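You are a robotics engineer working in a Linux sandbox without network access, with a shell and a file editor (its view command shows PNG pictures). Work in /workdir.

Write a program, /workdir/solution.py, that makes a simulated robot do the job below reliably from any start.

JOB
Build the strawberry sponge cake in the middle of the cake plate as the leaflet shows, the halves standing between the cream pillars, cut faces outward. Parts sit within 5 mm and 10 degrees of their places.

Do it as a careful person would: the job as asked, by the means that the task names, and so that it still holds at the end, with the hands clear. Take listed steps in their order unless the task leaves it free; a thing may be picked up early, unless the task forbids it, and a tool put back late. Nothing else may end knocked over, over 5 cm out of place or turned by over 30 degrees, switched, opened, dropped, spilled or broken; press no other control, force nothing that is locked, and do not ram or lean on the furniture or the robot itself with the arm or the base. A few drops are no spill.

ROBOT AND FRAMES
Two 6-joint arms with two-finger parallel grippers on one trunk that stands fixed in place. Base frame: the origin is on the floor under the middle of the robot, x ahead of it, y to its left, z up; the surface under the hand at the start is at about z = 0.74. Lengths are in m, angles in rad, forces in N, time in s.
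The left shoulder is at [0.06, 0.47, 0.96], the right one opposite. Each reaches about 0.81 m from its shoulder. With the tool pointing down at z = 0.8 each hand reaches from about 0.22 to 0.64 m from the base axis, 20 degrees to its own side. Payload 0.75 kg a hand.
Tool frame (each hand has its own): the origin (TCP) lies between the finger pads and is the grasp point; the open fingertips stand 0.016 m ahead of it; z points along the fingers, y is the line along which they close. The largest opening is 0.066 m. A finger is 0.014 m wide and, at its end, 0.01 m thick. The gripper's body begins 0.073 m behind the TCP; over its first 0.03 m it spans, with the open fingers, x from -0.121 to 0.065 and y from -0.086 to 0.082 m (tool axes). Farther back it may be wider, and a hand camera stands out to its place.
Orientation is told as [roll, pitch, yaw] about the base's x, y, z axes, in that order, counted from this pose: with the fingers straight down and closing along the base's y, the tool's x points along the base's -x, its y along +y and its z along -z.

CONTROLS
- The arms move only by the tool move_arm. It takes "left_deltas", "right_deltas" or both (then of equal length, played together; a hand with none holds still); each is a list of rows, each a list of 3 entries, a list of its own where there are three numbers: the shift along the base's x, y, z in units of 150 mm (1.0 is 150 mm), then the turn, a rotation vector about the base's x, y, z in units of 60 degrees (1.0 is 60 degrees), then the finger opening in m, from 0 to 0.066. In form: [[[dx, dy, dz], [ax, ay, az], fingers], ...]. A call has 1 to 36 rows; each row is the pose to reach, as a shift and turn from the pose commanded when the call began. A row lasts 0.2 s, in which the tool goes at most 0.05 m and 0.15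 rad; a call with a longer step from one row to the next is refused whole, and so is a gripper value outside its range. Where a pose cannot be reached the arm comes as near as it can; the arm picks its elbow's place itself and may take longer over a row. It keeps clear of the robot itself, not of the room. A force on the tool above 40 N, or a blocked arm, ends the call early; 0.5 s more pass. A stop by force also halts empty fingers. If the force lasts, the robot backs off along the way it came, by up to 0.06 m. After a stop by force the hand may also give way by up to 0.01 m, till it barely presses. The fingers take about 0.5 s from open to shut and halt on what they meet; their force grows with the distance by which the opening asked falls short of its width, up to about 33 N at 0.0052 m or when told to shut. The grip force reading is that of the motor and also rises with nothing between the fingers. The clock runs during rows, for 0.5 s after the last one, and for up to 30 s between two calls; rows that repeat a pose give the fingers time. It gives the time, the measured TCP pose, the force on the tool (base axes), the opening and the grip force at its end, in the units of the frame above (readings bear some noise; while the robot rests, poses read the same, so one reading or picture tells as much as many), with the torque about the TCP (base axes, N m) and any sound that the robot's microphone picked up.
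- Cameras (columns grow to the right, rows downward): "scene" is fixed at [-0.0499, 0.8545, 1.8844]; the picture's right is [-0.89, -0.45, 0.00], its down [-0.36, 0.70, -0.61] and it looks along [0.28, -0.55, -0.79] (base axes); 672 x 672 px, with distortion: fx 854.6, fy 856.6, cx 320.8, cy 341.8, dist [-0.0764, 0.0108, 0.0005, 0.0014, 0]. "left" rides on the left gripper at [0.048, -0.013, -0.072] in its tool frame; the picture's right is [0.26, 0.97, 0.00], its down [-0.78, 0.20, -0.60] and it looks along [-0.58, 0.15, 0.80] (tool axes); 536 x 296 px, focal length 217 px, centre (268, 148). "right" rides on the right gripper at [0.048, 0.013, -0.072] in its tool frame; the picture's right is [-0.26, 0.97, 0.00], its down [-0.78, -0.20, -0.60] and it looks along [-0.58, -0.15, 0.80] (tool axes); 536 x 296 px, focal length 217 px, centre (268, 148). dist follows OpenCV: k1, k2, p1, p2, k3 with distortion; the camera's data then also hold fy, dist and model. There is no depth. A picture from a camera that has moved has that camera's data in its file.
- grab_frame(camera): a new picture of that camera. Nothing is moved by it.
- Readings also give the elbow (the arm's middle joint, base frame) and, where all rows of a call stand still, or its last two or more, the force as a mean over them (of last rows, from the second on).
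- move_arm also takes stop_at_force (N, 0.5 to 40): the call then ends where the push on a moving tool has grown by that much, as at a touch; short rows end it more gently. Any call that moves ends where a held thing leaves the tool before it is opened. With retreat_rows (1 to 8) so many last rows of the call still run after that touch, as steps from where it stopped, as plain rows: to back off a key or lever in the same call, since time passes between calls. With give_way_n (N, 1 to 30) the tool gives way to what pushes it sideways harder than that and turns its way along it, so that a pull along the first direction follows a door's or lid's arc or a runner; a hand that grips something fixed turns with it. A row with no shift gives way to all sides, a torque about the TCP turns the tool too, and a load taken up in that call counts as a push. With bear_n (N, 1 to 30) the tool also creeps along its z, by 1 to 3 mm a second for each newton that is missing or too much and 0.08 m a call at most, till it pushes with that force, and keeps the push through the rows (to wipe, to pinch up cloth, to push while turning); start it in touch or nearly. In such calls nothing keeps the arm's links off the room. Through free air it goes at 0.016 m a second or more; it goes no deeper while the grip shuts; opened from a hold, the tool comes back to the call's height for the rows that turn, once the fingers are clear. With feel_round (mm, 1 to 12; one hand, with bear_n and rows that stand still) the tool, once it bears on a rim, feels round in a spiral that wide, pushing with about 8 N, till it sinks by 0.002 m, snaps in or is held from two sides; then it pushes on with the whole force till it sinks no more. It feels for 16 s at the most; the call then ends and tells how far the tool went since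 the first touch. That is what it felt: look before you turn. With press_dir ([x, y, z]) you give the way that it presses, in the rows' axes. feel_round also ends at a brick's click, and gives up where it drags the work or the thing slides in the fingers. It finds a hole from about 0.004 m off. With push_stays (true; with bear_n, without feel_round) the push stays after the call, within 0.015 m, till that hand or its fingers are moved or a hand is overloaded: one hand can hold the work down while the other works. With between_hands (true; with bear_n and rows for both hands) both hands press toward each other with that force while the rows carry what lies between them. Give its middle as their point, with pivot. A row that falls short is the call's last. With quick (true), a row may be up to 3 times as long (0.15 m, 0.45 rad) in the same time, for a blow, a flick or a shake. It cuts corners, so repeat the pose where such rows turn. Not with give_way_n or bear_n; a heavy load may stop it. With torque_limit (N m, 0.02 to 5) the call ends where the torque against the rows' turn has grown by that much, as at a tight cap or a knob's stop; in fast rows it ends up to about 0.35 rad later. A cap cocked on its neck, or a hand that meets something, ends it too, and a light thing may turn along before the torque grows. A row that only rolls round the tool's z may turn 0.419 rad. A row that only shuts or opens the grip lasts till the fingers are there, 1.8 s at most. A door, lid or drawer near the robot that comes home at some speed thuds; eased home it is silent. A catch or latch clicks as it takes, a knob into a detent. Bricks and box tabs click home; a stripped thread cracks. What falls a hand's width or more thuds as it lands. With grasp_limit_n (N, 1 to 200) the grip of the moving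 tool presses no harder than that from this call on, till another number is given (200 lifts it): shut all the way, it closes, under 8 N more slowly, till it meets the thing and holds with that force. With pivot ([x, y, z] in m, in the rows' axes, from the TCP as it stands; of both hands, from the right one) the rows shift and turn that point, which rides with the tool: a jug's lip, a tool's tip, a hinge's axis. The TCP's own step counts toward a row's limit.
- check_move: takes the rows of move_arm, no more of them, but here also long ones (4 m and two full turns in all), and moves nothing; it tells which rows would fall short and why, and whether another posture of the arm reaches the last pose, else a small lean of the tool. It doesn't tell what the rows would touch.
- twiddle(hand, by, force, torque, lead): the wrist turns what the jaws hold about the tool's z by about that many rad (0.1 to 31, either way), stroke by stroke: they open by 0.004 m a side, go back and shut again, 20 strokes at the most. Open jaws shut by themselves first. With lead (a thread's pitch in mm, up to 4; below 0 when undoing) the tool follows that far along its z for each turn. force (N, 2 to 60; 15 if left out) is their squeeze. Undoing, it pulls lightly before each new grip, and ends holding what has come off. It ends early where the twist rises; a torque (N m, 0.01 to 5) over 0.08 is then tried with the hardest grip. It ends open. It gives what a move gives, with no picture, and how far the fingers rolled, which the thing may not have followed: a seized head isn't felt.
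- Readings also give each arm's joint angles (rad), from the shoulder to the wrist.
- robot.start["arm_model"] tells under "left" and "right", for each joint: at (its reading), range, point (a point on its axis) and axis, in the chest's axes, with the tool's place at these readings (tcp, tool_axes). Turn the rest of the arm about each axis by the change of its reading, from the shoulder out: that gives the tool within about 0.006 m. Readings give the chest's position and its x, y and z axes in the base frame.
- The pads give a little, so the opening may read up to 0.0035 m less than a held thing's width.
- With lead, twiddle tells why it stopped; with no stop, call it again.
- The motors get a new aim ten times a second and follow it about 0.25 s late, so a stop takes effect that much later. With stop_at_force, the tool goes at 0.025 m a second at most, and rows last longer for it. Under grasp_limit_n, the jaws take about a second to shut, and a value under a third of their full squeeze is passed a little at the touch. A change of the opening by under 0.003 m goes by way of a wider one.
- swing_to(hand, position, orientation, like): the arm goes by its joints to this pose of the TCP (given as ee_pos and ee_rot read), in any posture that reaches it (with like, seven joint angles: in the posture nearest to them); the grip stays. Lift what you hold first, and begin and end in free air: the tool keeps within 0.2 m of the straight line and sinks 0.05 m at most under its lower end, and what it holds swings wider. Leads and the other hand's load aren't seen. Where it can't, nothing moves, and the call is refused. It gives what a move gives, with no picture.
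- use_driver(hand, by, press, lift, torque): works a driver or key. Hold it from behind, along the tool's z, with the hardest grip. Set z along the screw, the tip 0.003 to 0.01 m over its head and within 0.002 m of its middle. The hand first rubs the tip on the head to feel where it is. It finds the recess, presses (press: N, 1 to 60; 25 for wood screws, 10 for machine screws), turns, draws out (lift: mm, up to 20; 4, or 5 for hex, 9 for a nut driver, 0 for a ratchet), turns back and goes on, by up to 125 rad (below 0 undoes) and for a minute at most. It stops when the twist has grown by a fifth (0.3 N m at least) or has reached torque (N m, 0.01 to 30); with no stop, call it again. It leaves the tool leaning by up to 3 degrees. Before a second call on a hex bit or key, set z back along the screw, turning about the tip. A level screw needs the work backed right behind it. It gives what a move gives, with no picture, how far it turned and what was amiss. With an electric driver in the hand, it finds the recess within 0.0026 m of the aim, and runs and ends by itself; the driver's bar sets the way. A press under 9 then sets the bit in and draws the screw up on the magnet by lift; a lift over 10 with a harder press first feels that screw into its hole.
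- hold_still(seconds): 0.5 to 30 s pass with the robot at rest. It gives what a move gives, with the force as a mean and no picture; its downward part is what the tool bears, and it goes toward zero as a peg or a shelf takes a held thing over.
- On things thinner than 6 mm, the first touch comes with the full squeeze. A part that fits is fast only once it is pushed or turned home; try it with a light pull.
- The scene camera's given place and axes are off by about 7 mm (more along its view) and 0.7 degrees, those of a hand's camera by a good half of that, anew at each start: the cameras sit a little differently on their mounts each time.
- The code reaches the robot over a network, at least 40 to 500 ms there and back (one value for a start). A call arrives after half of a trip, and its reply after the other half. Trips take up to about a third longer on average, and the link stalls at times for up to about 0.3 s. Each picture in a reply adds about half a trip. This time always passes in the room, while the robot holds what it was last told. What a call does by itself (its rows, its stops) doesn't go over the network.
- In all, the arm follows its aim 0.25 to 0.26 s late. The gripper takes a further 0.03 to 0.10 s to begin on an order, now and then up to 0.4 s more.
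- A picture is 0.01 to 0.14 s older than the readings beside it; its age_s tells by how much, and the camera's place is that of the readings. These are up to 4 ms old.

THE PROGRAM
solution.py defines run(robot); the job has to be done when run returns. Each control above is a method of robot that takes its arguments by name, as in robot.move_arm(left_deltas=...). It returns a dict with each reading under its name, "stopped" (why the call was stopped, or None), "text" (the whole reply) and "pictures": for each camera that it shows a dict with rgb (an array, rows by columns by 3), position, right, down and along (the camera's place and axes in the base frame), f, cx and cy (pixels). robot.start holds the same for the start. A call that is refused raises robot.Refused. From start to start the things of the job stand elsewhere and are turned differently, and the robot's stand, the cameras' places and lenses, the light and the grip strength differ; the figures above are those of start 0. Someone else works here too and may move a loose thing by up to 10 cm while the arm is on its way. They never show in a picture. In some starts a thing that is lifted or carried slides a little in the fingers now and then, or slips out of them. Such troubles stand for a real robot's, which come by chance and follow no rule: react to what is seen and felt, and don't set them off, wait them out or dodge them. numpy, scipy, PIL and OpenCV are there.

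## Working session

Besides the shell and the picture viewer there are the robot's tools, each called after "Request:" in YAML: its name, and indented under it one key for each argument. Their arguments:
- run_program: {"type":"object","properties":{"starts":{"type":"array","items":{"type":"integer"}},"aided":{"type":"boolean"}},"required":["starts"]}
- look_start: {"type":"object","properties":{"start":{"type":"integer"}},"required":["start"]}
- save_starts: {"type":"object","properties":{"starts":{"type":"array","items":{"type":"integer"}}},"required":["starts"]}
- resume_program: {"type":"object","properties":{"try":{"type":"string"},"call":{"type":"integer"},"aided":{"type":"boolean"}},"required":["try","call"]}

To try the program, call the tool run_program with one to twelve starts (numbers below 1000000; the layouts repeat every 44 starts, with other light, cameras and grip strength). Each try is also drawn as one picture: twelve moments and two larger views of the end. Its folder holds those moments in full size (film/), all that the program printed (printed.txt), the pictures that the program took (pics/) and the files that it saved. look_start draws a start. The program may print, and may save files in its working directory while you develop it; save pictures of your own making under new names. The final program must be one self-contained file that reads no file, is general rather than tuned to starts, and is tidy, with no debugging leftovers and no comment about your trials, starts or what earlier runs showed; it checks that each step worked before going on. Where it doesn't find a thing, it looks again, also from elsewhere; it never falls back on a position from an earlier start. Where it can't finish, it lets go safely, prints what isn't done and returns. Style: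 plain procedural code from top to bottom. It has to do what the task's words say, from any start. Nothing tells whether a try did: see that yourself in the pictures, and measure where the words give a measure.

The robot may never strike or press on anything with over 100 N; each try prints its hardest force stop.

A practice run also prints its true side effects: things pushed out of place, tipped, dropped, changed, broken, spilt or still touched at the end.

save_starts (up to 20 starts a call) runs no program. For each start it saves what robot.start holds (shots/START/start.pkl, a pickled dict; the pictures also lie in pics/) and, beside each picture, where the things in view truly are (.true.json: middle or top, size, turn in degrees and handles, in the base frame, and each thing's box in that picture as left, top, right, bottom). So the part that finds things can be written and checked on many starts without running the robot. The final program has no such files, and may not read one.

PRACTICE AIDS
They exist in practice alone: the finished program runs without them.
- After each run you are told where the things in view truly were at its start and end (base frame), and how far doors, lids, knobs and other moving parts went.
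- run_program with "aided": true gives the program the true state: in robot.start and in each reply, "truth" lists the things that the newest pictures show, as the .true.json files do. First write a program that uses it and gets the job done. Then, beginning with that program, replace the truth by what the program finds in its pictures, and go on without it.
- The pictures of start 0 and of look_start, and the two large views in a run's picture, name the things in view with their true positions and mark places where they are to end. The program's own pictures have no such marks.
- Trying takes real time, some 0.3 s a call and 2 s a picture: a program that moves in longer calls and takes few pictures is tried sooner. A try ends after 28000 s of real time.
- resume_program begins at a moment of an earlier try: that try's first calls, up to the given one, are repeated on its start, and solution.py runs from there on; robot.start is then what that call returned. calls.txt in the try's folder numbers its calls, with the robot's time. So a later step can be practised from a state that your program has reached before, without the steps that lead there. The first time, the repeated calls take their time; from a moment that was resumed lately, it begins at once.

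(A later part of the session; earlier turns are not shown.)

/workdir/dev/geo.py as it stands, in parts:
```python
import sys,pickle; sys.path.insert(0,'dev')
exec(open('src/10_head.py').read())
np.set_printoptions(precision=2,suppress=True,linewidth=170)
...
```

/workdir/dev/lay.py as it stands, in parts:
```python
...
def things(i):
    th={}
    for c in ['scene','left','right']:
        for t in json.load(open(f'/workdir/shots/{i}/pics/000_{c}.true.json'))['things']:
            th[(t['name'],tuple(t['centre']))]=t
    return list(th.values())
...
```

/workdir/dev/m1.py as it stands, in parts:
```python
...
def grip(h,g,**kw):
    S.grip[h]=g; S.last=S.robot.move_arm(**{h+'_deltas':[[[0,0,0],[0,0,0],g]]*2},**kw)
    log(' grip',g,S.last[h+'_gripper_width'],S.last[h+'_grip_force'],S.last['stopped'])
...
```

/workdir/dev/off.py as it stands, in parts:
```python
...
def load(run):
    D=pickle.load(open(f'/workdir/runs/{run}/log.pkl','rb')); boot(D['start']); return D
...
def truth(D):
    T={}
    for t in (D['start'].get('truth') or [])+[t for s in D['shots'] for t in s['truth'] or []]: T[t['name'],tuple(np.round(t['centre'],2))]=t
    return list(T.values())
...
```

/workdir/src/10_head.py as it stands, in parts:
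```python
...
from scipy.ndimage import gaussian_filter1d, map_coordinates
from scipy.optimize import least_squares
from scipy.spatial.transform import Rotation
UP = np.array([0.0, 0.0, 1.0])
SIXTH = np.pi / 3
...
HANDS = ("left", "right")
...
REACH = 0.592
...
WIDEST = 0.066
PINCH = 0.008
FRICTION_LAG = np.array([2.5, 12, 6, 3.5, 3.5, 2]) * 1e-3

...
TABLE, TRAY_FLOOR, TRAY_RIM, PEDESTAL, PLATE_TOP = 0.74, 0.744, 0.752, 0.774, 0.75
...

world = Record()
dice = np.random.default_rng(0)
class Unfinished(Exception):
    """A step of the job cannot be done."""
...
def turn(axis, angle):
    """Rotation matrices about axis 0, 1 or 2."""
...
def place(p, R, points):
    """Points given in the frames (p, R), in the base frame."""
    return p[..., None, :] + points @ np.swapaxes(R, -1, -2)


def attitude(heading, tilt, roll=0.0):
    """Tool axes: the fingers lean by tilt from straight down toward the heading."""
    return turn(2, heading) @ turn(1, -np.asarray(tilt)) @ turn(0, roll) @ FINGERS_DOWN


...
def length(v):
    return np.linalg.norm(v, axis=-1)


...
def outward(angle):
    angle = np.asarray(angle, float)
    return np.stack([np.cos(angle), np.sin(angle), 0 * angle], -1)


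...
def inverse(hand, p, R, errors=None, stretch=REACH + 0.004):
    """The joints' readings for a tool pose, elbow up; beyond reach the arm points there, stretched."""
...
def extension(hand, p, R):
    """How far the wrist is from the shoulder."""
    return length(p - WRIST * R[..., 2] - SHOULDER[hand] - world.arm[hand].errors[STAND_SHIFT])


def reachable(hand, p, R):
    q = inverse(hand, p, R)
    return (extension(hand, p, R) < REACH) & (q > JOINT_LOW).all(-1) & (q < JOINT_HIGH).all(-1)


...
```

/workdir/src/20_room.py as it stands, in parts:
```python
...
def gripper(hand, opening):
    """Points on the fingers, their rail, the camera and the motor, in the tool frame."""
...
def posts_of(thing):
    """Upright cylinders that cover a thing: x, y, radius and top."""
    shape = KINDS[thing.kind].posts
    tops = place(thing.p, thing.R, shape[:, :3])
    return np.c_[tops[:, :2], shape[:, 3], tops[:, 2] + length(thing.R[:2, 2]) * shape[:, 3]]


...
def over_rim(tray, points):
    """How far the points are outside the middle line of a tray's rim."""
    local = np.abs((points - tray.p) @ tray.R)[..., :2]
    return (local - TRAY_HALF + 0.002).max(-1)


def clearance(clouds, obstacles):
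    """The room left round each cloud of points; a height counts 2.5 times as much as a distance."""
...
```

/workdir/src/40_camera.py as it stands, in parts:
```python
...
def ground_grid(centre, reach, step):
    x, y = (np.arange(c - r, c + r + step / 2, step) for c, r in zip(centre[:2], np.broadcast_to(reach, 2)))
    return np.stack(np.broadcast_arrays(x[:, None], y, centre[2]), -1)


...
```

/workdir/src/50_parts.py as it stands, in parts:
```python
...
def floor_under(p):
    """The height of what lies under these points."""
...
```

```bash
cd /workdir && cat src/50_parts.py src/55_look.py src/90_run.py dev/hook.py dev/off.py dev/mock.py; cat /tmp/t4.py /tmp/t13.py
```

```text
# ---------------------------------------------------------------- small parts, trays and leaflet

def search(score, p, R, spread, rounds=10):
    """Breeds the poses (p, R) toward the best score(p, R, coarseness); returns the best one and its score."""
    for k in range(rounds):
        coarseness = 0.72 ** k
        best = np.repeat(np.argsort(-score(p, R, coarseness))[:max(4, 20 - 3 * k)], max(6, 2 * k))
        moves = dice.normal(size=(len(best), 6)) * spread * coarseness
        moves[np.r_[True, np.diff(best) != 0]] = 0
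        p, R = p[best] + moves[:, :3], rotation(moves[:, 3:]) @ R[best]
    scores = score(p, R, 0.0)
    return p[scores.argmax()], R[scores.argmax()], scores.max()


def outline(view, points, count=32):
    """Evenly spaced pixels on the outline of each convex body, and the outward normals there."""
    pixels = project(view, points)
    compass = outward(np.arange(24) * np.pi / 12)[:, :2]
    corners = np.take_along_axis(pixels, (compass @ np.swapaxes(pixels, 1, 2)).argmax(-1)[..., None], 1)
    sides = np.roll(corners, -1, 1) - corners
    ends = np.cumsum(length(sides), 1)
    marks = ends[:, -1:] * (np.arange(count) + 0.5) / count
    rows, side = np.arange(len(points))[:, None], (ends[:, None] < marks[..., None]).sum(-1)
    along = unit(sides[rows, side])
    return corners[rows, side] + sides[rows, side] - along * (ends[rows, side] - marks)[..., None], along[..., ::-1] * (1, -1)


def contrast(view, colour, points, coarseness):
    """How much more of the colour lies inside each body's outline than outside it, point by point."""
    pixels, normals = outline(view, points)
    width = 1.2 + 0.004 * coarseness * view.f / length(points[0, 0] - view.p)
    inside, outside = (np.clip(sample(view, colour, pixels + k * width * normals), 0, 0.8) for k in (-1, 1))
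    return np.tanh(2 * (inside - outside))


def floor_under(p):
    """The height of what lies under these points."""
    floor = np.full(p.shape[:-1], TABLE)
    for tray in world.trays:
        floor = np.where(over_rim(tray, p) < 0, TRAY_FLOOR, floor)
    for thing in world.things:
        if thing.kind == "plate" or "sponge" in thing.kind:
            _, _, top, radius = KINDS[thing.kind].posts[0]
            floor = np.where(length((p - thing.p)[..., :2]) < radius, np.maximum(floor, thing.p[2] + top), floor)
    return floor


def fit_part(kind, views, near, doubt, way):
    """The pose of a part with its middle near a point; way is "standing", "lying" or "stuck" upright in a hole."""
    bodies = [(colour, hull - middle(kind)) for colour, hull in KINDS[kind].bodies]
    whole = np.vstack([hull for _, hull in bodies])

    def rest(p, R):
        if way == "stuck":
            return p
        return np.concatenate([p[..., :2], (floor_under(p) - (R[..., 2, :] @ whole.T).min(-1))[..., None]], -1)

    def score(p, R, coarseness):
        p = rest(p, R)
        return np.mean([np.nan_to_num(contrast(view, colour, place(p, R, hull), coarseness)).mean(-1)
                        for view in views for colour, hull in bodies], 0)

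    count = 600 if way == "lying" else 200
    free = np.array([1, 1, way == "stuck", way == "lying", way == "lying", 1])
    R = Rotation.random(count, dice).as_matrix() if way == "lying" else turn(2, dice.uniform(-np.pi, np.pi, count))
    p = near + dice.normal(size=(count, 3)) * free[:3] * doubt
    p, R, best = search(score, p, R, free * ([0.003] * 3 + [0.3] * 3), 12 if way == "lying" else 10)
    thing = new_thing(kind, rest(p, R) - R @ middle(kind), R)
    thing.score = best
    return thing


def colour_spots(views, colour, centre, reach, height):
    """Points at a height over the ground where all pictures agree on a strong colour, the largest spots first."""
    grid = ground_grid(centre, reach, 0.003)
    grid[..., 2] = floor_under(grid) + height
    sponges = np.vstack([posts()[:0]] + [posts_of(thing) for thing in world.things if "sponge" in thing.kind])
    votes = []
    for view in views:
        strength = np.clip((colour_at(view, colour, grid) - 0.25) / 0.3, 0, 1)
        strength[length(grid - view.p) > 0.6] = np.nan
        seen = np.isfinite(strength)
        strength[seen] = np.where(in_sight(view.p, grid[seen], sponges[::8]), strength[seen], np.nan)
        votes.append(strength)
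    agreed = (average(votes, doubt=0.45) > 0.72) & (grid[..., 0] < world.back) & (grid[..., 0] > world.front)
    size = cv2.GaussianBlur(agreed.astype(np.float32), (0, 0), 2)
    spots = []
    while size.max() > 0.2:
        spots.append(best_of(grid, size)[0])
        size[length((grid - spots[-1])[..., :2]) < 0.024] = 0
    return spots


def border_score(views, points, normals, coarseness):
    """How well wood shows outside a border and none inside it."""
    shift = (0.002 + 0.008 * coarseness) * normals
    return np.mean([np.clip(np.nan_to_num(colour_at(view, "wood", points + shift) - colour_at(view, "wood", points - shift)),
                            -0.3, 0.3).mean(-1) for view in views], 0)


def find_tray(views, near):
    along = np.linspace(-0.85, 0.85, 14)[:, None]
    normals = np.repeat(outward(np.arange(4) * np.pi / 2), len(along), 0)
    rim = (normals + np.tile(along, (4, 1)) * np.cross(UP, normals)) * np.r_[TRAY_HALF, 0]
    spread = np.array([0.008, 0.008, 0, 0, 0, 0.03])
    moves = dice.normal(size=(300, 6)) * spread * 3
    p, R, score = search(lambda p, R, coarseness: border_score(views, place(p, R, rim), place(0 * p, R, normals), coarseness),
                         np.r_[near[:2], TRAY_RIM - 0.002] + moves[:, :3], rotation(moves[:, 3:]), spread)
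    return Record(p=p, R=R, score=score)


def find_wood_end(views, start, direction):
    """The x at which the table's wood ends, going from start ahead (1) or back (-1)."""
    grid = ground_grid(np.r_[start[:2] + (0.2 * direction, 0), TABLE], (0.2, 0.12), 0.004)
    wood = np.median(average([colour_at(view, "wood", grid) for view in views]), 1)[::direction]
    steps = gaussian_filter1d(wood, 1.5, order=1)
    return grid[::direction, 0, 0][np.argmax(steps < 0.5 * steps.min()) + 1]


# ---------------------------------------------------------------- looking

def viewpoints(hand, target, distance, ahead, without):
    """Free hand poses that show the target in the open part of the picture, and the lines of view."""
    heading, tilt, aside = (np.radians(a).ravel() for a in np.meshgrid(
        np.arange(-180, 180, 20), np.arange(-30, 61, 15), (-22, 0, 22)))
    R = attitude(heading, tilt)
    gaze = unit(np.stack([np.full(aside.shape, -np.tan(ahead)), np.tan(aside + 0.1 * SIDE[hand]), 1 + 0 * aside], -1))
    line = (R @ gaze[..., None])[..., 0]
    eye = target - distance * line
    p = eye - R @ world.arm[hand].mount[0]
    good = reachable(hand, p, R) & (line[:, 2] < -0.45)
    good[good] = hand_room(hand, p[good], R[good]) > 0.025
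    spots = target + 0.01 * np.vstack([np.eye(3), -np.eye(3)[:2]])
    hidden = 1 - in_sight(eye[good, None], spots, posts(without)).mean(-1)
    return p[good], R[good], line[good], hidden


def look(hand, target, distance, count=2, ahead=0.22, without=None, earlier=()):
    """Takes pictures of the target from different sides, as steep and with as little travel as may be."""
    use(hand)
    views = list(earlier)
    options = [viewpoints(hand, target, distance * stretch, ahead, without) for stretch in (1, 1.3, 1.7)]
    p, R, line, hidden = (np.concatenate(column) for column in zip(*options))
    farther = np.concatenate([np.full(len(option[0]), 0.6 * k) for k, option in enumerate(options)])
    for _ in range(count * (len(p) > 0)):
        cost = 0.6 * np.abs(inverse(hand, p, R) - joints(hand)).max(-1) + 2 * line[:, 2] + 3 * hidden + farther
        for view in views:
            cost += 10 * np.maximum(0, 0.55 - length(line - unit(target - view.p)))
        travel(hand, p[cost.argmin()], R[cost.argmin()])
        views.append(snap(hand))
    return views


def look_all_round(hand, target, count):
    """Takes pictures of the target in postures that differ as much as may be."""
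    use(hand)
    options = [viewpoints(hand, target, distance, 0.4, None) for distance in (0.19, 0.25, 0.31)]
    p, R, _, _ = (np.concatenate(column) for column in zip(*options))
    q = inverse(hand, p, R)
    spread = q * (2, 1, 1, 1, 1, 0.6)
    chosen = [int(np.argmin(length(p - target) + np.abs(q[:, 5])))] if len(p) else []
    while 0 < len(chosen) < count:
        gaps = length(spread[:, None] - spread[chosen]).min(1)
        chosen.append(int(np.argmax(np.where(np.abs(q[:, 5]) < 2.2, gaps, 0))))
    views = []
    for k in sorted(chosen, key=lambda k: q[k, 5]):
        travel(hand, p[k], R[k])
        views.append(snap(hand))
    return views


def overview(hand):
    """Pictures of this hand's side of the table, from high up."""
    use(hand)
    fingers(hand, WIDEST)
    views = []
    for x, y, heading, tilt in OVERVIEW:
        travel(hand, np.array([x, y * SIDE[hand], 1.02]), attitude(np.radians(heading * SIDE[hand]), np.radians(tilt)))
        views.append(snap(hand))
    return views


# ---------------------------------------------------------------- the job

def wake(robot):
    """Sets up what is known before the first look."""
    world.robot, world.reply, world.arm = robot, robot.start, {}
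    world.things, world.trays, world.back, world.front = [], [], 0.56, 0.0
    for hand in HANDS:
        (p, R), picture = read_pose(hand), robot.start["pictures"][hand]
        world.arm[hand] = Record(errors=NO_ERRORS, mount=(R.T @ (picture["position"] - p), R.T @ picture_axes(picture)),
                                 opening=WIDEST, load=np.zeros((0, 3)), parked=False)
        forget_command(hand)
        world.arm[hand].command = command_for(hand, joints(hand))


# ================= dev hooks
import pickle, time, traceback
np.set_printoptions(precision=1, suppress=True, linewidth=200)
DEV = Record(file=None, shots=[], t0=time.time(), tag='')
def log(*a):
    if DEV.file is None: DEV.file = open('log.txt', 'w')
    print('%6.1f %5.0f %4.0f' % (world.reply['clock'], time.time() - DEV.t0, time.process_time()), *a, file=DEV.file, flush=True)
class Spy:
    def __init__(self, robot): self.r, self.start, self.Refused, self.n = robot, robot.start, robot.Refused, 0
    def move_arm(self, **k):
        self.n += 1
        r = self.r.move_arm(**k)
        if r['stopped']: log('STOPPED', r['stopped'], r['text'][:300])
        for key in r:
            if 'sound' in key and r[key]: log('SOUND', r[key])
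        return r
    def grab_frame(self, camera):
        self.n += 1
        r = self.r.grab_frame(camera=camera)
        if camera != 'scene':
            pic = dict(r['pictures'][camera]); pic['rgb'] = cv2.imencode('.png', pic['rgb'])[1]
            DEV.shots.append(dict(hand=camera, pic=pic, truth=r.get('truth'), tag=DEV.tag, call=self.n, state={k: v for k, v in world.reply.items() if k not in ('text', 'pictures', 'truth')},
                                  errors={h: world.arm[h].errors.copy() for h in HANDS}, things=[(t.kind, t.p.copy(), t.R.copy()) for t in world.things]))
        return r
def dump():
    start = {k: v for k, v in world.robot.start.items()}
    pickle.dump(dict(start=start, shots=DEV.shots, errors={h: world.arm[h].errors for h in HANDS}), open('log.pkl', 'wb'))
"""Offline harness: loads the source parts and replays logged pictures."""
import glob,pickle,sys,time,os
for f in sorted(glob.glob('/workdir/src/*.py')): exec(compile(open(f).read(),f,'exec'))
np.set_printoptions(precision=2,suppress=True,linewidth=170)
def boot(start):
    world.reply=start; world.things=[]; world.trays=[]; world.back=0.56; world.front=0.0; world.arm={}
    for h in HANDS:
        p,R=read_pose(h); pic=start['pictures'][h]
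        world.arm[h]=Record(errors=NO_ERRORS,mount=(R.T@(pic['position']-p),R.T@picture_axes(pic)),opening=WIDEST,load=np.zeros((0,3)),parked=False)
def replay(h,r,state):
    world.robot=Record(grab_frame=lambda camera:r); world.reply=state
    v=snap(h); v.rgb=r['pictures'][h]['rgb']; v.truth=r.get('truth'); return v
def sheet(ims,cols,path='/workdir/view/a.png'):
    H=max(i.shape[0] for i in ims);W=max(i.shape[1] for i in ims)
    ims=[cv2.copyMakeBorder(i,0,H-i.shape[0]+2,0,W-i.shape[1]+2,0) for i in ims]
    while len(ims)%cols: ims.append(np.zeros_like(ims[0]))
    cv2.imwrite(path,np.vstack([np.hstack(ims[k:k+cols]) for k in range(0,len(ims),cols)]))
NAMES={'cake plate':'plate','pillared sponge':'pillared sponge','nested sponge':'nested sponge','strawberry half':'half','hulled strawberry':'berry','flower pick':'pick','sugar rose':'rose'}
def load(run):
    D=pickle.load(open(f'/workdir/runs/{run}/log.pkl','rb')); boot(D['start']); return D
def shot(s):
    pic=dict(s['pic']); pic['rgb']=cv2.imdecode(pic['rgb'],1)
    v=replay(s['hand'],dict(pictures={s['hand']:pic},truth=s['truth']),s['state']); v.tag=s['tag']; v.call=s['call']; return v
def truth(D):
    T={}
    for t in (D['start'].get('truth') or [])+[t for s in D['shots'] for t in s['truth'] or []]: T[t['name'],tuple(np.round(t['centre'],2))]=t
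    return list(T.values())
def bgr(v): return np.ascontiguousarray(v.rgb[:,:,::-1])
def top(v,x0=.15,x1=.85,y0=-.7,y1=.7,z=.74,res=.003):
    X=np.stack(np.broadcast_arrays(np.arange(x1,x0,-res)[:,None],np.arange(y1,y0,-res),z),-1); u=project(v,X).astype(np.float32)
    im=cv2.remap(bgr(v),u[...,0],u[...,1],cv2.INTER_LINEAR); im[~np.isfinite(sample(v,'red',u))]=0; return im
def setup(s,run='012',cal='dev/cal12.pkl'):
    C=pickle.load(open('/workdir/'+cal,'rb')); D=load(f'{run}_start{s}')
    for h in HANDS: world.arm[h].errors=C[s][0][h]
    world.things=[new_thing(*t) for t in C[s][1]]; T=truth(D)
    a=np.array([[x for x in T if NAMES.get(x['name'])==t.kind][0]['centre'][:2] for t in world.things]); b=np.array([t.p[:2] for t in world.things])
    za,zb=a@[1,1j],b@[1,1j]; r=((zb-zb.mean())*np.conj(za-za.mean())).sum(); r/=abs(r)
    for t in T:
        z=(complex(*t['centre'][:2])-za.mean())*r+zb.mean(); t['c']=np.array([z.real,z.imag,t['centre'][2]]); t['a']=np.radians(t['yaw'])+np.angle(r); t['kind']=NAMES.get(t['name'],t['name'])
    return D,T,[shot(x) for x in D['shots']]
def crop(v,t,size=0.03,out=200,bodies=True,text=''):
    c=t.p+t.R@(middle(t.kind) if t.kind not in('rose','pick') else np.array([0,0,.035 if t.kind=='rose' else .05])); u=project(v,c); w=size*v.f/((c-v.p)@v.R[:,2]); k=out/2/w
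    im=cv2.warpAffine(bgr(v),np.array([[k,0,out/2-k*u[0]],[0,k,out/2-k*u[1]]]),(out,out),flags=cv2.INTER_CUBIC); im=(255*(im/255.)**0.75).astype(np.uint8)
    for col,hull in KINDS[t.kind].bodies if bodies else []:
        for x in outline(v,place(t.p,t.R,hull)[None])[0][0]: cv2.circle(im,tuple(np.round((x-u)*k+out/2).astype(int)),1,(255,255,0),-1)
    return cv2.putText(im,text,(2,12),0,0.4,(0,255,255))
def trays(V):
    world.trays=[find_tray([v for v in V if length(v.p-sp.p)<0.5],sp.p-(0.075,0,0)) for sp in world.things[1:3]]; world.back=world.things[1].p[0]+0.115; world.front=world.back-0.395
"""Kinematic mock: runs solution.py with perfect arms and blank pictures."""
import sys,pickle,os; sys.path.insert(0,'/workdir/dev')
import lay
os.makedirs('/tmp/mock',exist_ok=True)
exec(compile(open('/workdir/solution.py').read(),'solution.py','exec')); os.chdir('/tmp/mock')
class Mock:
    class Refused(Exception): pass
    def __init__(s,i):
        s.start=lay.start(i); s.start['truth']=s.truth=lay.things(i); s.r=dict(s.start); s.rows=0
    def move_arm(s,**k):
        s.r=dict(s.r)
        for h in HANDS:
            rows=k.get(h+'_deltas')
            if not rows: continue
            assert len(rows)<=36
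            a=np.zeros((2,3))
            for r in rows:
                b=np.array(r[:2])*[[0.15],[SIXTH]]; assert length(b[0]-a[0])<=0.05 and length(turn_between(rotation(a[1]),rotation(b[1])))<=0.15,(a,b); a=b
            s.r[h+'_ee_pos']=s.r[h+'_ee_pos']+a[0]
            s.r[h+'_ee_rot']=(Rotation.from_rotvec(a[1])*Rotation.from_euler('xyz',s.r[h+'_ee_rot'])).as_euler('xyz')
            s.r[h+'_gripper_width']=rows[-1][2]; s.r['clock']+=0.2*len(rows)+0.7
        s.r['stopped']=None
        return s.r
    def grab_frame(s,camera):
        p,R=read_pose(camera); m=world.arm[camera].mount; A=R@m[1]
        return dict(truth=s.truth,pictures={camera:dict(s.start['pictures'][camera],position=p+R@m[0],right=A[:,0],down=A[:,1],along=A[:,2])})
for i in sys.argv[1:]:
    DEV.shots=[]; run(Mock(int(i)))
print(open('log.txt').read()[:6000])
exec(open('/workdir/dev/off.py').read())
def calib(V):
    S=[]
    plates={h:find_plate([v for v in V if v.hand==h],np.array([.5,0,0]),0.22) for h in HANDS}
    for v in V:
        pl,sc=find_plate([v],plates[v.hand][0].p,0.03)
        if sc>0.003: S.append(trace(v,pl,6))
    plate=new_thing('plate',np.median([x.thing.p for x in S],0))
    for x in S: x.thing=plate
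    adjust(S,20,HANDS); adjust(S,2,HANDS)
    adjust([trace(v,plate,4) for v in V],1,HANDS)
    world.things=[plate]
    for k,y in (('pillared sponge',.32),('nested sponge',-.32)):
        sp,sc=find_sponge(k,[v for v in V if SIDE[v.hand]*y>0],np.array([.58,y,PEDESTAL]),0.16); world.things.append(sp); sp.score=sc
    N=sp; yaws=np.radians(np.arange(0,60,2)); ring=np.vstack([c[3]*outward(np.arange(12)*np.pi/6)+c[:3] for c in KINDS[N.kind].circles[2:]])
    sc=average(np.hstack([np.clip(colour_at(v,'red',place(N.p+0*outward(yaws),turn(2,yaws),ring)),0,.4) for v in V]),1); N.R=turn(2,yaws[sc.argmax()])
    for reach in (5,3,2): c=adjust([trace(v,t,reach) for v in V for t in world.things],reach/4,HANDS)
    return c,plates
if __name__=='__main__':
  out={}
  for s in (0,3,7,8,12,14,15,17,18,25,28,29):
    D=load(f'012_start{s}'); A=[shot(x) for x in D['shots']]; V=[v for v in A if v.tag in('over','round','pillared sponge','nested sponge')]; T=truth(D); t0=time.time()
    c,pl=calib(V)
    o=''
    for t in world.things:
        g=[x for x in T if NAMES.get(x['name'])==t.kind][0]; o+=f" {t.kind[:3]} {(t.p[:2]-g['centre'][:2])*1e3}"
    print(s,o,'yaw',round(np.degrees(wrap(bearing(t.R[:,0])-np.radians(g['yaw']+30),SIXTH)),1),c.sum(),[round(pl[h][1]*1e3,1) for h in HANDS],[round(t.score,3) for t in world.things[1:]],round(time.time()-t0))
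    0 and print('    ',*[str(np.r_[np.degrees(e[:6]),e[6:9]*1e3].round(1)) for e in (world.arm[h].errors for h in HANDS)])
    out[s]=({h:world.arm[h].errors for h in HANDS},[(t.kind,t.p,t.R) for t in world.things])
  pickle.dump(out,open('dev/cal12.pkl','wb'))
exec(open('/workdir/dev/off.py').read())
sys.path.insert(0,'dev'); from plot import *
ims=[];P=[]
def pillar_scores(views,sponge,yaws,PIL):
    centres=sponge.p+0.064*outward(yaws[:,None]+np.arange(6)*SIXTH); out=[]
    for view in views:
        pixels,normals=outline(view,centres.reshape(-1,1,3)+PIL,48)
        step=np.abs(sample(view,'dark',pixels+1.2*normals)-sample(view,'dark',pixels-1.2*normals))
        out.append(np.minimum(step,0.25).reshape(len(yaws),-1))
    return average(np.hstack(out),1)
for s in (0,3,7,8,12,14,15,17,18,25,28,29):
    D,T,A=setup(s); g=[t for t in T if t['kind']=='pillared sponge'][0]; S=world.things[1]; W=[v for v in A if v.tag=='pillared sponge']
    yaws=np.radians(np.arange(-30,30,0.5))+g['a']+np.radians(30)
    sc=[pillar_scores(w,S,yaws,PILLAR) for w in (W,W[:1],W[1:],[v for v in A if v.tag=='over' and length(v.p-S.p)<0.42])]
    print(s,[float(np.arange(-30,30,0.5)[gaussian_filter1d(x,2,mode='wrap').argmax()]) for x in sc])
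    P.append(panel([(np.arange(-30,30,0.5),x) for x in sc],str(s),268,150))
    if s in(0,14,18):
        for v in W:
            im=bgr(v)
            for x in outline(v,(S.p+0.064*outward(g['a']+np.radians(30)+np.arange(6)*SIXTH))[:,None]+PILLAR)[0].reshape(-1,2): cv2.circle(im,tuple(np.round(x).astype(int)),0,(255,0,0),-1)
            ims.append(im)
grid(P,6,'view/b.png'); sheet(ims+[cv2.imread('view/b.png')[:296,k*536:(k+1)*536] for k in range(3)],3)
```

View /workdir/start0/pics/000_scene.png

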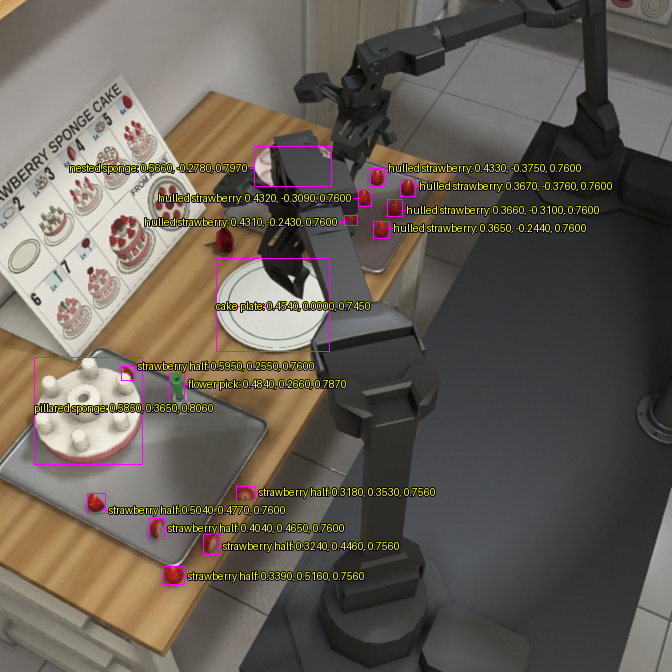

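```bash
cd /workdir && cat dev/lay.py dev/collect.py && python3 -c "
import sys; sys.path.insert(0,'dev')
import lay, numpy as np
for t in lay.things(0): print({k:v for k,v in t.items() if k!='box'})
for i in range(34):
    T=lay.things(i); g=lambda n:[t for t in T if t['name']==n]
    f=lambda n:[np.round(t['centre'][:2],2).tolist() for t in g(n)]
    print(i,len(T),'plate',f('cake plate'),'P',f('pillared sponge'),'N',f('nested sponge'),'pick',f('flower pick'),'rose',f('sugar rose'))
"
```

```text
import json,pickle,numpy as np,cv2
def things(i):
    th={}
    for c in ['scene','left','right']:
        for t in json.load(open(f'/workdir/shots/{i}/pics/000_{c}.true.json'))['things']:
            th[(t['name'],tuple(t['centre']))]=t
    return list(th.values())
def start(i): return pickle.load(open(f'/workdir/shots/{i}/start.pkl','rb'))
def proj(p,X):
    X=np.asarray(X,float)-p['position']; x=X@p['right']/(X@p['along']); y=X@p['down']/(X@p['along'])
    if 'dist' in p:
        k1,k2,p1,p2,k3=p['dist']; r=x*x+y*y; s=1+k1*r+k2*r*r
        x,y=x*s+2*p1*x*y+p2*(r+2*x*x),y*s+p1*(r+2*y*y)+2*p2*x*y
    return np.stack([p['cx']+p['f']*x,p['cy']+p.get('fy',p['f'])*y],-1)
def ortho(p,x0,x1,y0,y1,z,res):
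    xs=np.arange(x1,x0,-res);ys=np.arange(y1,y0,-res)
    X=np.stack(np.broadcast_arrays(xs[:,None],ys[None,:],z),-1)
    uv=proj(p,X).astype(np.float32)
    return cv2.remap(p['rgb'],uv[...,0],uv[...,1],cv2.INTER_CUBIC)
NAMES={'cake plate':'plate','pillared sponge':'pillared sponge','nested sponge':'nested sponge','strawberry half':'half','hulled strawberry':'berry','flower pick':'pick','sugar rose':'rose'}
def run(robot):
    wake(Spy(robot))
    try:
        for h in HANDS: world.arm[h].parked=False
        DEV.tag='over'
        V=overview('right'); log('right done'); V+=overview('left'); log('left done')
        T={}
        for t in robot.start['truth']+[t for s in DEV.shots for t in s['truth']]: T[t['name'],tuple(np.round(t['centre'],2))]=t
        for t in T.values():
            k=NAMES.get(t['name'])
            if k: world.things.append(new_thing(k,[*t['centre'][:2],t['foot_top_z'][0] if k!='rose' else 0.74],turn(2,np.radians(t['yaw']+(30 if 'sponge' in k else 0)))))
        log([(t.kind,(t.p*1e3).round()) for t in world.things])
        world.back=known('pillared sponge')[0].p[0]+0.1
        world.arm['left'].errors[:6]=np.radians([-0.5,0.3,0,1.8,0,1.8]); world.arm['right'].errors[:6]=np.radians([0.3,0,0,-0.3,-0.4,1.2])
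        for h,k,small in (('left','pillared sponge','half'),('right','nested sponge','berry')):
            DEV.tag='round'; look_all_round(h,known('plate')[0].p+0.01*UP,4); log('round')
            t=known(k)[0]; DEV.tag=k; look(h,t.p+0.03*UP,0.21,2,0.4,t); log(k)
            for t in known(small)[:3 if h=='left' else 1]+known('pick' if h=='left' else 'rose'):
                DEV.tag=t.kind; look(h,t.p+(0.07 if t.kind=='pick' else 0.015)*UP,0.15,2,without=t); log(t.kind)
                if t.kind in('half','berry'):
                    R=tool(h)[1]; p=t.p+0.065*UP
                    if reachable(h,p,R) and hand_room(h,p[None],R[None])[0]>0.01:
                        travel(h,p+0.045*UP,R); e0=p+0.045*UP-tool(h)[0]
                        log('descent',e0*1e3,[glide(h,p+d*UP,R,gain=1)*1e3 for d in (0.03,0.012,0)],np.degrees(turn_between(tool(h)[1],R)),world.arm[h].shift*1e3)
    except Exception: log(traceback.format_exc()); print(traceback.format_exc())
    finally: dump()
{'name': 'cake plate', 'centre': [0.454, 0.0, 0.745], 'size': [0.22, 0.22, 0.01], 'yaw': -1.0, 'tilt': 0, 'foot_top_z': [0.74, 0.75]}
{'name': 'pillared sponge', 'centre': [0.585, 0.365, 0.806], 'size': [0.16, 0.158, 0.064], 'yaw': -90.0, 'tilt': 0, 'foot_top_z': [0.774, 0.838]}
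{'name': 'nested sponge', 'centre': [0.566, -0.278, 0.797], 'size': [0.16, 0.158, 0.046], 'yaw': -89.0, 'tilt': 0, 'foot_top_z': [0.774, 0.82]}
{'name': 'strawberry half', 'centre': [0.595, 0.255, 0.76], 'size': [0.016, 0.028, 0.032], 'yaw': 47.0, 'tilt': 0, 'foot_top_z': [0.744, 0.775]}
{'name': 'strawberry half', 'centre': [0.504, 0.477, 0.76], 'size': [0.016, 0.028, 0.032], 'yaw': -90.0, 'tilt': 0, 'foot_top_z': [0.744, 0.775]}
{'name': 'strawberry half', 'centre': [0.324, 0.446, 0.756], 'size': [0.016, 0.028, 0.032], 'yaw': 178.0, 'tilt': 0, 'foot_top_z': [0.74, 0.771]}
{'name': 'strawberry half', 'centre': [0.339, 0.516, 0.756], 'size': [0.016, 0.028, 0.032], 'yaw': -61.0, 'tilt': 0, 'foot_top_z': [0.74, 0.771]}
{'name': 'strawberry half', 'centre': [0.318, 0.353, 0.756], 'size': [0.016, 0.028, 0.032], 'yaw': 126.0, 'tilt': 0, 'foot_top_z': [0.74, 0.771]}
{'name': 'strawberry half', 'centre': [0.404, 0.465, 0.76], 'size': [0.016, 0.028, 0.032], 'yaw': -169.0, 'tilt': 0, 'foot_top_z': [0.744, 0.775]}
{'name': 'hulled strawberry', 'centre': [0.367, -0.376, 0.76], 'size': [0.028, 0.028, 0.032], 'yaw': -89.0, 'tilt': 0, 'foot_top_z': [0.744, 0.775]}
{'name': 'hulled strawberry', 'centre': [0.366, -0.31, 0.76], 'size': [0.028, 0.028, 0.032], 'yaw': -42.0, 'tilt': 0, 'foot_top_z': [0.744, 0.775]}
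{'name': 'hulled strawberry', 'centre': [0.365, -0.244, 0.76], 'size': [0.028, 0.028, 0.032], 'yaw': 5.0, 'tilt': 0, 'foot_top_z': [0.744, 0.775]}
{'name': 'hulled strawberry', 'centre': [0.433, -0.375, 0.76], 'size': [0.028, 0.028, 0.032], 'yaw': 52.0, 'tilt': 0, 'foot_top_z': [0.744, 0.775]}
{'name': 'hulled strawberry', 'centre': [0.432, -0.309, 0.76], 'size': [0.028, 0.028, 0.032], 'yaw': 99.0, 'tilt': 0, 'foot_top_z': [0.744, 0.775]}
{'name': 'hulled strawberry', 'centre': [0.431, -0.243, 0.76], 'size': [0.028, 0.028, 0.032], 'yaw': 146.0, 'tilt': 0, 'foot_top_z': [0.744, 0.775]}
{'name': 'flower pick', 'centre': [0.484, 0.266, 0.787], 'size': [0.021, 0.02, 0.082], 'yaw': -90.0, 'tilt': 2, 'foot_top_z': [0.746, 0.828]}
0 16 plate [[0.45, 0.0]] P [[0.58, 0.36]] N [[0.57, -0.28]] pick [[0.48, 0.27]] rose []
1 16 plate [[0.49, -0.03]] P [[0.58, 0.26]] N [[0.58, -0.38]] pick [[0.48, 0.17]] rose []
2 16 plate [[0.49, 0.01]] P [[0.58, 0.32]] N [[0.57, -0.27]] pick [[0.48, 0.22]] rose []
3 16 plate [[0.4, 0.01]] P [[0.54, 0.32]] N [[0.54, -0.3]] pick [[0.43, 0.22]] rose []
4 16 plate [[0.52, 0.06]] P [[0.64, 0.36]] N [[0.63, -0.23]] pick [[0.53, 0.27]] rose []
5 16 plate [[0.37, 0.01]] P [[0.48, 0.32]] N [[0.46, -0.26]] pick [[0.38, 0.22]] rose []
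6 16 plate [[0.49, -0.06]] P [[0.62, 0.25]] N [[0.62, -0.35]] pick [[0.51, 0.15]] rose []
7 16 plate [[0.45, -0.01]] P [[0.57, 0.31]] N [[0.58, -0.3]] pick [[0.47, 0.21]] rose []
8 16 plate [[0.48, -0.06]] P [[0.58, 0.22]] N [[0.57, -0.37]] pick [[0.48, 0.12]] rose [[0.38, -0.27]]
9 16 plate [[0.5, 0.09]] P [[0.58, 0.36]] N [[0.57, -0.24]] pick [[0.48, 0.27]] rose []
10 16 plate [[0.46, 0.02]] P [[0.58, 0.32]] N [[0.56, -0.32]] pick [[0.48, 0.22]] rose []
11 16 plate [[0.42, 0.01]] P [[0.54, 0.32]] N [[0.54, -0.3]] pick [[0.43, 0.22]] rose []
12 16 plate [[0.55, 0.04]] P [[0.58, 0.36]] N [[0.58, -0.24]] pick [[0.48, 0.27]] rose []
13 16 plate [[0.46, 0.05]] P [[0.58, 0.32]] N [[0.58, -0.3]] pick [[0.48, 0.22]] rose []
14 16 plate [[0.57, -0.0]] P [[0.68, 0.32]] N [[0.68, -0.29]] pick [[0.58, 0.22]] rose []
15 16 plate [[0.63, 0.07]] P [[0.67, 0.36]] N [[0.68, -0.25]] pick [[0.57, 0.26]] rose []
16 16 plate [[0.43, -0.1]] P [[0.57, 0.21]] N [[0.57, -0.39]] pick [[0.47, 0.11]] rose []
17 16 plate [[0.51, -0.1]] P [[0.62, 0.2]] N [[0.63, -0.4]] pick [[0.52, 0.11]] rose []
18 16 plate [[0.46, -0.04]] P [[0.47, 0.27]] N [[0.48, -0.34]] pick [[0.36, 0.18]] rose []
19 16 plate [[0.5, -0.06]] P [[0.64, 0.26]] N [[0.62, -0.37]] pick [[0.53, 0.17]] rose []
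20 16 plate [[0.5, 0.1]] P [[0.58, 0.42]] N [[0.57, -0.24]] pick [[0.48, 0.32]] rose []
21 16 plate [[0.54, -0.02]] P [[0.64, 0.26]] N [[0.62, -0.34]] pick [[0.53, 0.17]] rose []
22 16 plate [[0.43, 0.01]] P [[0.54, 0.32]] N [[0.52, -0.34]] pick [[0.43, 0.22]] rose []
23 16 plate [[0.55, -0.08]] P [[0.58, 0.26]] N [[0.57, -0.36]] pick [[0.48, 0.16]] rose []
24 16 plate [[0.56, -0.03]] P [[0.64, 0.26]] N [[0.62, -0.35]] pick [[0.53, 0.17]] rose []
25 16 plate [[0.61, 0.05]] P [[0.68, 0.36]] N [[0.68, -0.24]] pick [[0.58, 0.27]] rose []
26 16 plate [[0.59, -0.02]] P [[0.62, 0.27]] N [[0.62, -0.32]] pick [[0.52, 0.17]] rose []
27 16 plate [[0.47, 0.02]] P [[0.54, 0.36]] N [[0.53, -0.27]] pick [[0.43, 0.27]] rose []
28 16 plate [[0.6, 0.08]] P [[0.68, 0.42]] N [[0.67, -0.24]] pick [[0.58, 0.32]] rose []
29 16 plate [[0.52, -0.12]] P [[0.64, 0.22]] N [[0.63, -0.4]] pick [[0.53, 0.12]] rose []
30 16 plate [[0.55, -0.07]] P [[0.68, 0.26]] N [[0.67, -0.36]] pick [[0.58, 0.17]] rose []
31 16 plate [[0.51, 0.04]] P [[0.58, 0.36]] N [[0.57, -0.28]] pick [[0.48, 0.27]] rose []
32 16 plate [[0.54, 0.04]] P [[0.58, 0.32]] N [[0.58, -0.27]] pick [[0.48, 0.22]] rose []
33 16 plate [[0.5, -0.03]] P [[0.58, 0.26]] N [[0.58, -0.34]] pick [[0.48, 0.17]] rose []
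```

```bash
cd /workdir && python3 - <<'EOF'
import re
s=open('src/10_head.py').read()
s=s.replace("from scipy.optimize import least_squares","from scipy.optimize import linear_sum_assignment")
s=s.replace("PINCH = 0.008\n","PINCH, HOVER = 0.008, 0.04\n")
open('src/10_head.py','w').write(s)
EOF
cat > src/15_kinds.py <<'EOF'


# ---------------------------------------------------------------- the parts

def lathe(profile, angles=np.arange(16) * np.pi / 8):
    """Points on a body of revolution; the profile lists radius and height."""
    return np.vstack([radius * outward(angles) + height * UP for radius, height in profile])


def six(radius, *rest):
    return [(*(radius * outward(k * SIXTH))[:2], *rest) for k in range(6)]


def holds(width, opening, heights, headings, tilts, x=0.0):
    """Ways to hold a part: the tool's pose in the part's frame, the jaws' gaps, and a cost for a high grip."""
    return [Record(p=np.array([x, 0, height]) - PINCH * R[:, 2], R=R, width=width, opening=opening, cost=0.4 * rank)
            for rank, height in enumerate(heights) for heading in headings
            for R in attitude(np.radians(heading), np.radians(tilts))]


BERRY_PROFILE = [(0.0094, 0.0), (0.012, 0.002), (0.0134, 0.005), (0.014, 0.01), (0.0126, 0.016), (0.0103, 0.022),
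                 (0.0071, 0.027), (0.0039, 0.0305), (0.002, 0.032)]
PILLAR = lathe([(0.0115, 0.03), (0.0115, 0.058), (0.007, 0.064)])
BAND = [(0, 0, 0.001, 0.0791, "red", "foot"), (0, 0, 0.0215, 0.0791, "red", "top")]
DISC = [("", lathe([(0.08, 0), (0.08, 0.03)]))]
STEEP, ANY_TILT = np.arange(-60, 61, 7.5), np.arange(-150, 151, 15)

# Each part has its origin at its foot and z along its axis; the cut face of a half looks along x.
# posts: x, y, top and radius of cylinders that cover it.  circles: x, y, z, radius and look of its markings.
# bodies: colour and hull.  spins: how many turns about its axis leave it alike.  rest: its tilt on the table.
KINDS = {
    "pedestal": Record(posts=np.array([(0, 0, PEDESTAL - TRAY_FLOOR, 0.05)])),
    "holder": Record(posts=np.array([(0, 0, PEDESTAL - TRAY_FLOOR, 0.013)])),
    "plate": Record(
        posts=np.array([(0, 0, 0.01, 0.11)]),
        circles=[(0, 0, 0.01, 0.0869, "dark", "line"), (0, 0, 0.01, 0.1037, "dark", "line")]),
    "pillared sponge": Record(
        posts=np.array([(0, 0, 0.03, 0.08), (0, 0, 0.064, 0.0255)] + six(0.064, 0.064, 0.0115)),
        circles=BAND, bodies=DISC, count=1, spins=6, rest=0.0,
        holds=holds(0.0516, WIDEST, [0.05, 0.055], range(0, 60, 15), STEEP)),
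    "nested sponge": Record(
        posts=np.array([(0, 0, 0.03, 0.08), (0, 0, 0.046, 0.02)] + six(0.056, 0.035, 0.0205)),
        circles=BAND + six(0.056, 0.0323, 0.0178, "red", "rope"), bodies=DISC, count=1, spins=6, rest=0.0,
        holds=holds(0.0395, 0.056, [0.042], range(0, 60, 15), STEEP)),
    "half": Record(
        posts=np.array([(-0.007, 0, 0.032, 0.008), (-0.005, 0.008, 0.022, 0.007), (-0.005, -0.008, 0.022, 0.007)]),
        bodies=[("red", lathe(BERRY_PROFILE, np.linspace(0.5, 1.5, 9) * np.pi) * (1.1, 1, 1))], count=6, spins=1, rest=0.0,
        holds=holds(0.014, 0.029, [0.013, 0.017, 0.021], (90, -90), STEEP, -0.0075)
        + holds(0.026, 0.042, [0.013, 0.017], (0, 180), ANY_TILT, -0.005)),
    "berry": Record(
        posts=np.array([(0, 0, 0.02, 0.014), (0, 0, 0.032, 0.009)]),
        bodies=[("red", lathe(BERRY_PROFILE))], count=6, spins=24, rest=0.0,
        holds=holds(0.027, 0.042, [0.015, 0.019], [0], ANY_TILT)),
    "pick": Record(
        posts=np.array([(0, 0, z, 0.006) for z in (0.005, 0.02, 0.035, 0.05)] + [(0, 0, 0.082, 0.0105)]),
        bodies=[("green", lathe([(0.0105, 0.069), (0.0105, 0.082)])),
                ("green", lathe([(0.004, 0.0), (0.00525, 0.008), (0.00525, 0.069)]))], count=1, spins=24, rest=1.49,
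        holds=holds(0.0203, 0.036, [0.0785], [0], ANY_TILT)),
    "rose": Record(
        posts=np.array([(0, 0, z, 0.003) for z in (0.002, 0.01, 0.018, 0.026)] + [(0, 0, 0.046, 0.021)]),
        bodies=[("red", lathe([(0.017, 0.0362), (0.0212, 0.0415), (0.0238, 0.0506), (0.011, 0.058)])),
                ("green", lathe([(0.0005, 0.001), (0.002, 0.004), (0.002, 0.03)]))], count=1, spins=24, rest=1.12,
        holds=holds(0.041, 0.06, [0.046], [0], ANY_TILT)),
}


def new_thing(kind, p, R=np.eye(3)):
    return Record(kind=kind, p=np.array(p, float), R=R)


def known(kind):
    return [thing for thing in world.things if thing.kind == kind]


def hull(kind):
    return np.vstack([points for _, points in KINDS[kind].bodies])


def middle(kind):
    """The middle of a part's main body, in its own frame."""
    points = KINDS[kind].bodies[0][1]
    return (points.min(0) + points.max(0)) / 2


def centre(thing):
    return thing.p + thing.R @ middle(thing.kind)
EOF
cat > src/60_plan.py <<'EOF'


# ---------------------------------------------------------------- planning

def tool_poses(kind, p, R):
    """The tool's pose for each pose of the part, each hold and each spin."""
    shape = KINDS[kind]
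    spun = (R[:, None] @ turn(2, np.arange(shape.spins) * 2 * np.pi / shape.spins))[:, None]
    shift, axes = np.array([hold.p for hold in shape.holds]), np.array([hold.R for hold in shape.holds])
    return p[:, None, None] + (spun @ shift[:, None, :, None])[..., 0], spun @ axes[:, None]


def effort(hand, p, R):
    """How awkward these tool poses are; infinite where the arm cannot take them or the jaws are not level."""
    cost = np.full(p.shape[:-1], np.inf)
    good = (np.abs(R[..., 2, 1]) < 0.2) & (R[..., 2, 2] < -0.25) & (extension(hand, p, R) < REACH)
    good[good] = reachable(hand, p[good], R[good]) & reachable(hand, p[good] + HOVER * UP, R[good])
    p, R = p[good], R[good]
    cost[good] = (np.arccos(-R[:, 2, 2].clip(-1, 1)) ** 2 + 20 * R[:, 2, 1] ** 2 + 0.04 * inverse(hand, p, R)[:, 5] ** 2
                  + (np.maximum(0, extension(hand, p, R) - 0.56) / 0.03) ** 2)
    return cost


def grip_costs(kind, p, R, without):
    """The cost of each hand, hold and spin for a part at one pose, with the room round the hand counted in."""
    shape = KINDS[kind]
    tool_p, tool_R = (poses[0] for poses in tool_poses(kind, p[None], R[None]))
    obstacles = posts(without)
    if "sponge" in kind:
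        obstacles = np.vstack([obstacles, np.delete(posts_of(new_thing(kind, p, R)), 1, 0)])
    costs = np.array([effort(hand, tool_p, tool_R) for hand in HANDS])
    openings = np.array([hold.opening for hold in shape.holds])
    for hand, cost in zip(HANDS, costs):
        for opening in set(openings):
            chosen = np.isfinite(cost) & (openings == opening)[:, None]
            room = clearance(place(tool_p[chosen], tool_R[chosen], gripper(hand, opening)), obstacles)
            cost[chosen] += np.where(room > 0.001, 0.005 / np.clip(room, 0.001, 0.01) - 0.5, np.inf)
    return costs + np.array([hold.cost for hold in shape.holds])[:, None]


def resting_places(thing):
    """Free places on the table and the trays where a part can be put down for a new grip."""
    kind = thing.kind
    points = hull(kind) - middle(kind)
    grid = ground_grid(np.array([(world.front + world.back) / 2, 0, 0]), ((world.back - world.front) / 2, 0.6), 0.01).reshape(-1, 3)
    grid[:, 2] = floor_under(grid)
    room = np.minimum(grid[:, 0] - world.front, world.back - grid[:, 0]) - 0.015
    for tray in world.trays:
        room = np.minimum(room, np.abs(over_rim(tray, grid)) + 0.005)
    for x, y, radius, _ in posts(thing):
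        room = np.minimum(room, length(grid[:, :2] - (x, y)) - radius)
    room -= length(points).max() + 0.003
    spots = []
    while room.max() > 0:
        spots.append(grid[room.argmax()])
        room[length(grid - spots[-1]) < 0.045] = 0
    tilts = [turn(1, KINDS[kind].rest)] + [thing.R] * bool(thing.R[2, 2] < 0.9 and not KINDS[kind].rest)
    yaws = np.arange(1 if kind == "berry" and len(tilts) == 1 else 12) * np.pi / 6
    R = np.vstack([turn(2, yaws) @ tilt for tilt in tilts])
    feet = -R @ middle(kind) - (R[:, 2] @ points.T).min(-1)[:, None] * UP
    return (np.reshape(spots, (-1, 1, 3)) + feet).reshape(-1, 3), np.tile(R, (len(spots), 1, 1))


def cost_to_go(spots, goal):
    """What is left to pay from each resting place, and with the part in hand by each hold."""
    in_hand = goal
    for _ in range(3):
        resting = (spots + in_hand).min(1) + HOP_COST
        in_hand = np.minimum(goal, (spots + resting[:, None]).min(0, initial=np.inf))
    return resting, in_hand


def plan(things, goals):
    """The next hop toward filling the goals: the part, the hand, the hold, and where it is put down."""
    kind = things[0].kind
    sources = np.array([grip_costs(kind, thing.p, thing.R, thing).min(-1).ravel() for thing in things])
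    ends = [grip_costs(kind, goal.p, goal.R, min(things, key=lambda t: length(t.p - goal.p))).min(-1).ravel() for goal in goals]
    p, R = resting_places(min(things, key=lambda thing: thing.R[2, 2]))
    tool_p, tool_R = tool_poses(kind, p, R)
    spots = np.hstack([effort(hand, tool_p, tool_R).min(-1) + [hold.cost for hold in KINDS[kind].holds] for hand in HANDS])
    checked = set()
    while True:
        ways = [cost_to_go(spots, end) for end in ends]
        totals = np.array([(sources + in_hand).min(1) for _, in_hand in ways])
        pairs = zip(*linear_sum_assignment(np.minimum(totals, 100)))
        g, t = min(pairs, key=lambda pair: totals[pair])
        if np.isinf(totals[g, t]):
            raise Unfinished("no way to bring the %s to its place" % kind)
        resting, in_hand = ways[g]
        option = (sources[t] + in_hand).argmin()
        hand, hold = divmod(option, len(KINDS[kind].holds))
        hop = Record(thing=things[t], hand=HANDS[hand], hold=hold, goal=goals[g], cost=totals[g, t])
        if ends[g][option] <= in_hand[option]:
            hop.end = goals[g]
            return hop
        spot = (spots[:, option] + resting).argmin()
        if spot in checked:
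            hop.end = new_thing(kind, p[spot], R[spot])
            return hop
        checked.add(spot)
        spots[spot] = grip_costs(kind, p[spot], R[spot], things[t]).min(-1).ravel()
EOF
python3 - <<'EOF'
s=open('/workdir/src/10_head.py').read()
s=s.replace("world = Record()","HOP_COST = 3.0\n\nworld = Record()")
open('/workdir/src/10_head.py','w').write(s)
s=open('/workdir/src/50_parts.py').read()
s=s.replace('if thing.kind == "plate" or "sponge" in thing.kind:','if thing.kind in ("plate", "pedestal") or "sponge" in thing.kind:')
open('/workdir/src/50_parts.py','w').write(s)
EOF
grep -n "hull\|centre" src/40_camera.py src/50_parts.py src/55_look.py | cut -c1-150
python3 - <<'EOF'
import sys; sys.path.insert(0,'/workdir/dev')
exec(open('/workdir/dev/off.py').read())
for s in (0,3,7,8,12,14,15,17,18,25,28,29):
    D=load(f'012_start{s}'); T=truth(D)
    print(s,[(t['name'][:5],t['centre'],t['yaw'],t['tilt'],t.get('size')) for t in T if t['name'] in('sugar rose','topping tray')])
print([t for t in T if t['name']=='sugar rose'])
EOF
```

```text
src/40_camera.py:18:    return local[..., :2] / np.maximum(local[..., 2:], 0.004) * view.f + view.centre
src/40_camera.py:25:    view = Record(hand=hand, f=picture["f"], centre=np.array([picture["cx"], picture["cy"]]),
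src/40_camera.py:60:def ground_grid(centre, reach, step):
src/40_camera.py:61:    x, y = (np.arange(c - r, c + r + step / 2, step) for c, r in zip(centre[:2], np.broadcast_to(reach, 2)))
src/40_camera.py:62:    return np.stack(np.broadcast_arrays(x[:, None], y, centre[2]), -1)
src/40_camera.py:126:        rays.append(np.c_[(found - view.centre) / view.f, np.ones(len(found))][good])
src/50_parts.py:52:    bodies = [(colour, hull - middle(kind)) for colour, hull in KINDS[kind].bodies]
src/50_parts.py:53:    whole = np.vstack([hull for _, hull in bodies])
src/50_parts.py:62:        return np.mean([np.nan_to_num(contrast(view, colour, place(p, R, hull), coarseness)).mean(-1)
src/50_parts.py:63:                        for view in views for colour, hull in bodies], 0)
src/50_parts.py:75:def colour_spots(views, colour, centre, reach, height):
src/50_parts.py:77:    grid = ground_grid(centre, reach, 0.003)
0 []
3 []
7 [('sugar', [0.383, -0.428, 0.764], -25.0, 87, [0.042, 0.042, 0.058])]
8 [('sugar', [0.379, -0.267, 0.757], 44.0, 64, [0.042, 0.042, 0.058]), ('toppi', [0.493, -0.37, 0.757], -89.0, 0, [0.28, 0.34, 0.034])]
12 []
14 []
15 [('sugar', [0.49, 0.025, 0.759], 30.0, 87, [0.042, 0.042, 0.058])]
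17 [('sugar', [0.495, -0.603, 0.753], 176.0, 64, [0.042, 0.042, 0.058])]
18 [('sugar', [0.397, -0.534, 0.753], -164.0, 64, [0.042, 0.042, 0.058])]
25 [('sugar', [0.515, -0.135, 0.772], -65.0, 151, [0.042, 0.042, 0.058])]
28 []
29 [('sugar', [0.691, -0.106, 0.753], -78.0, 64, [0.042, 0.042, 0.058])]
[{'name': 'sugar rose', 'centre': [0.691, -0.106, 0.753], 'size': [0.042, 0.042, 0.058], 'yaw': -78.0, 'tilt': 64, 'foot_top_z': [0.718, 0.789]}]
```

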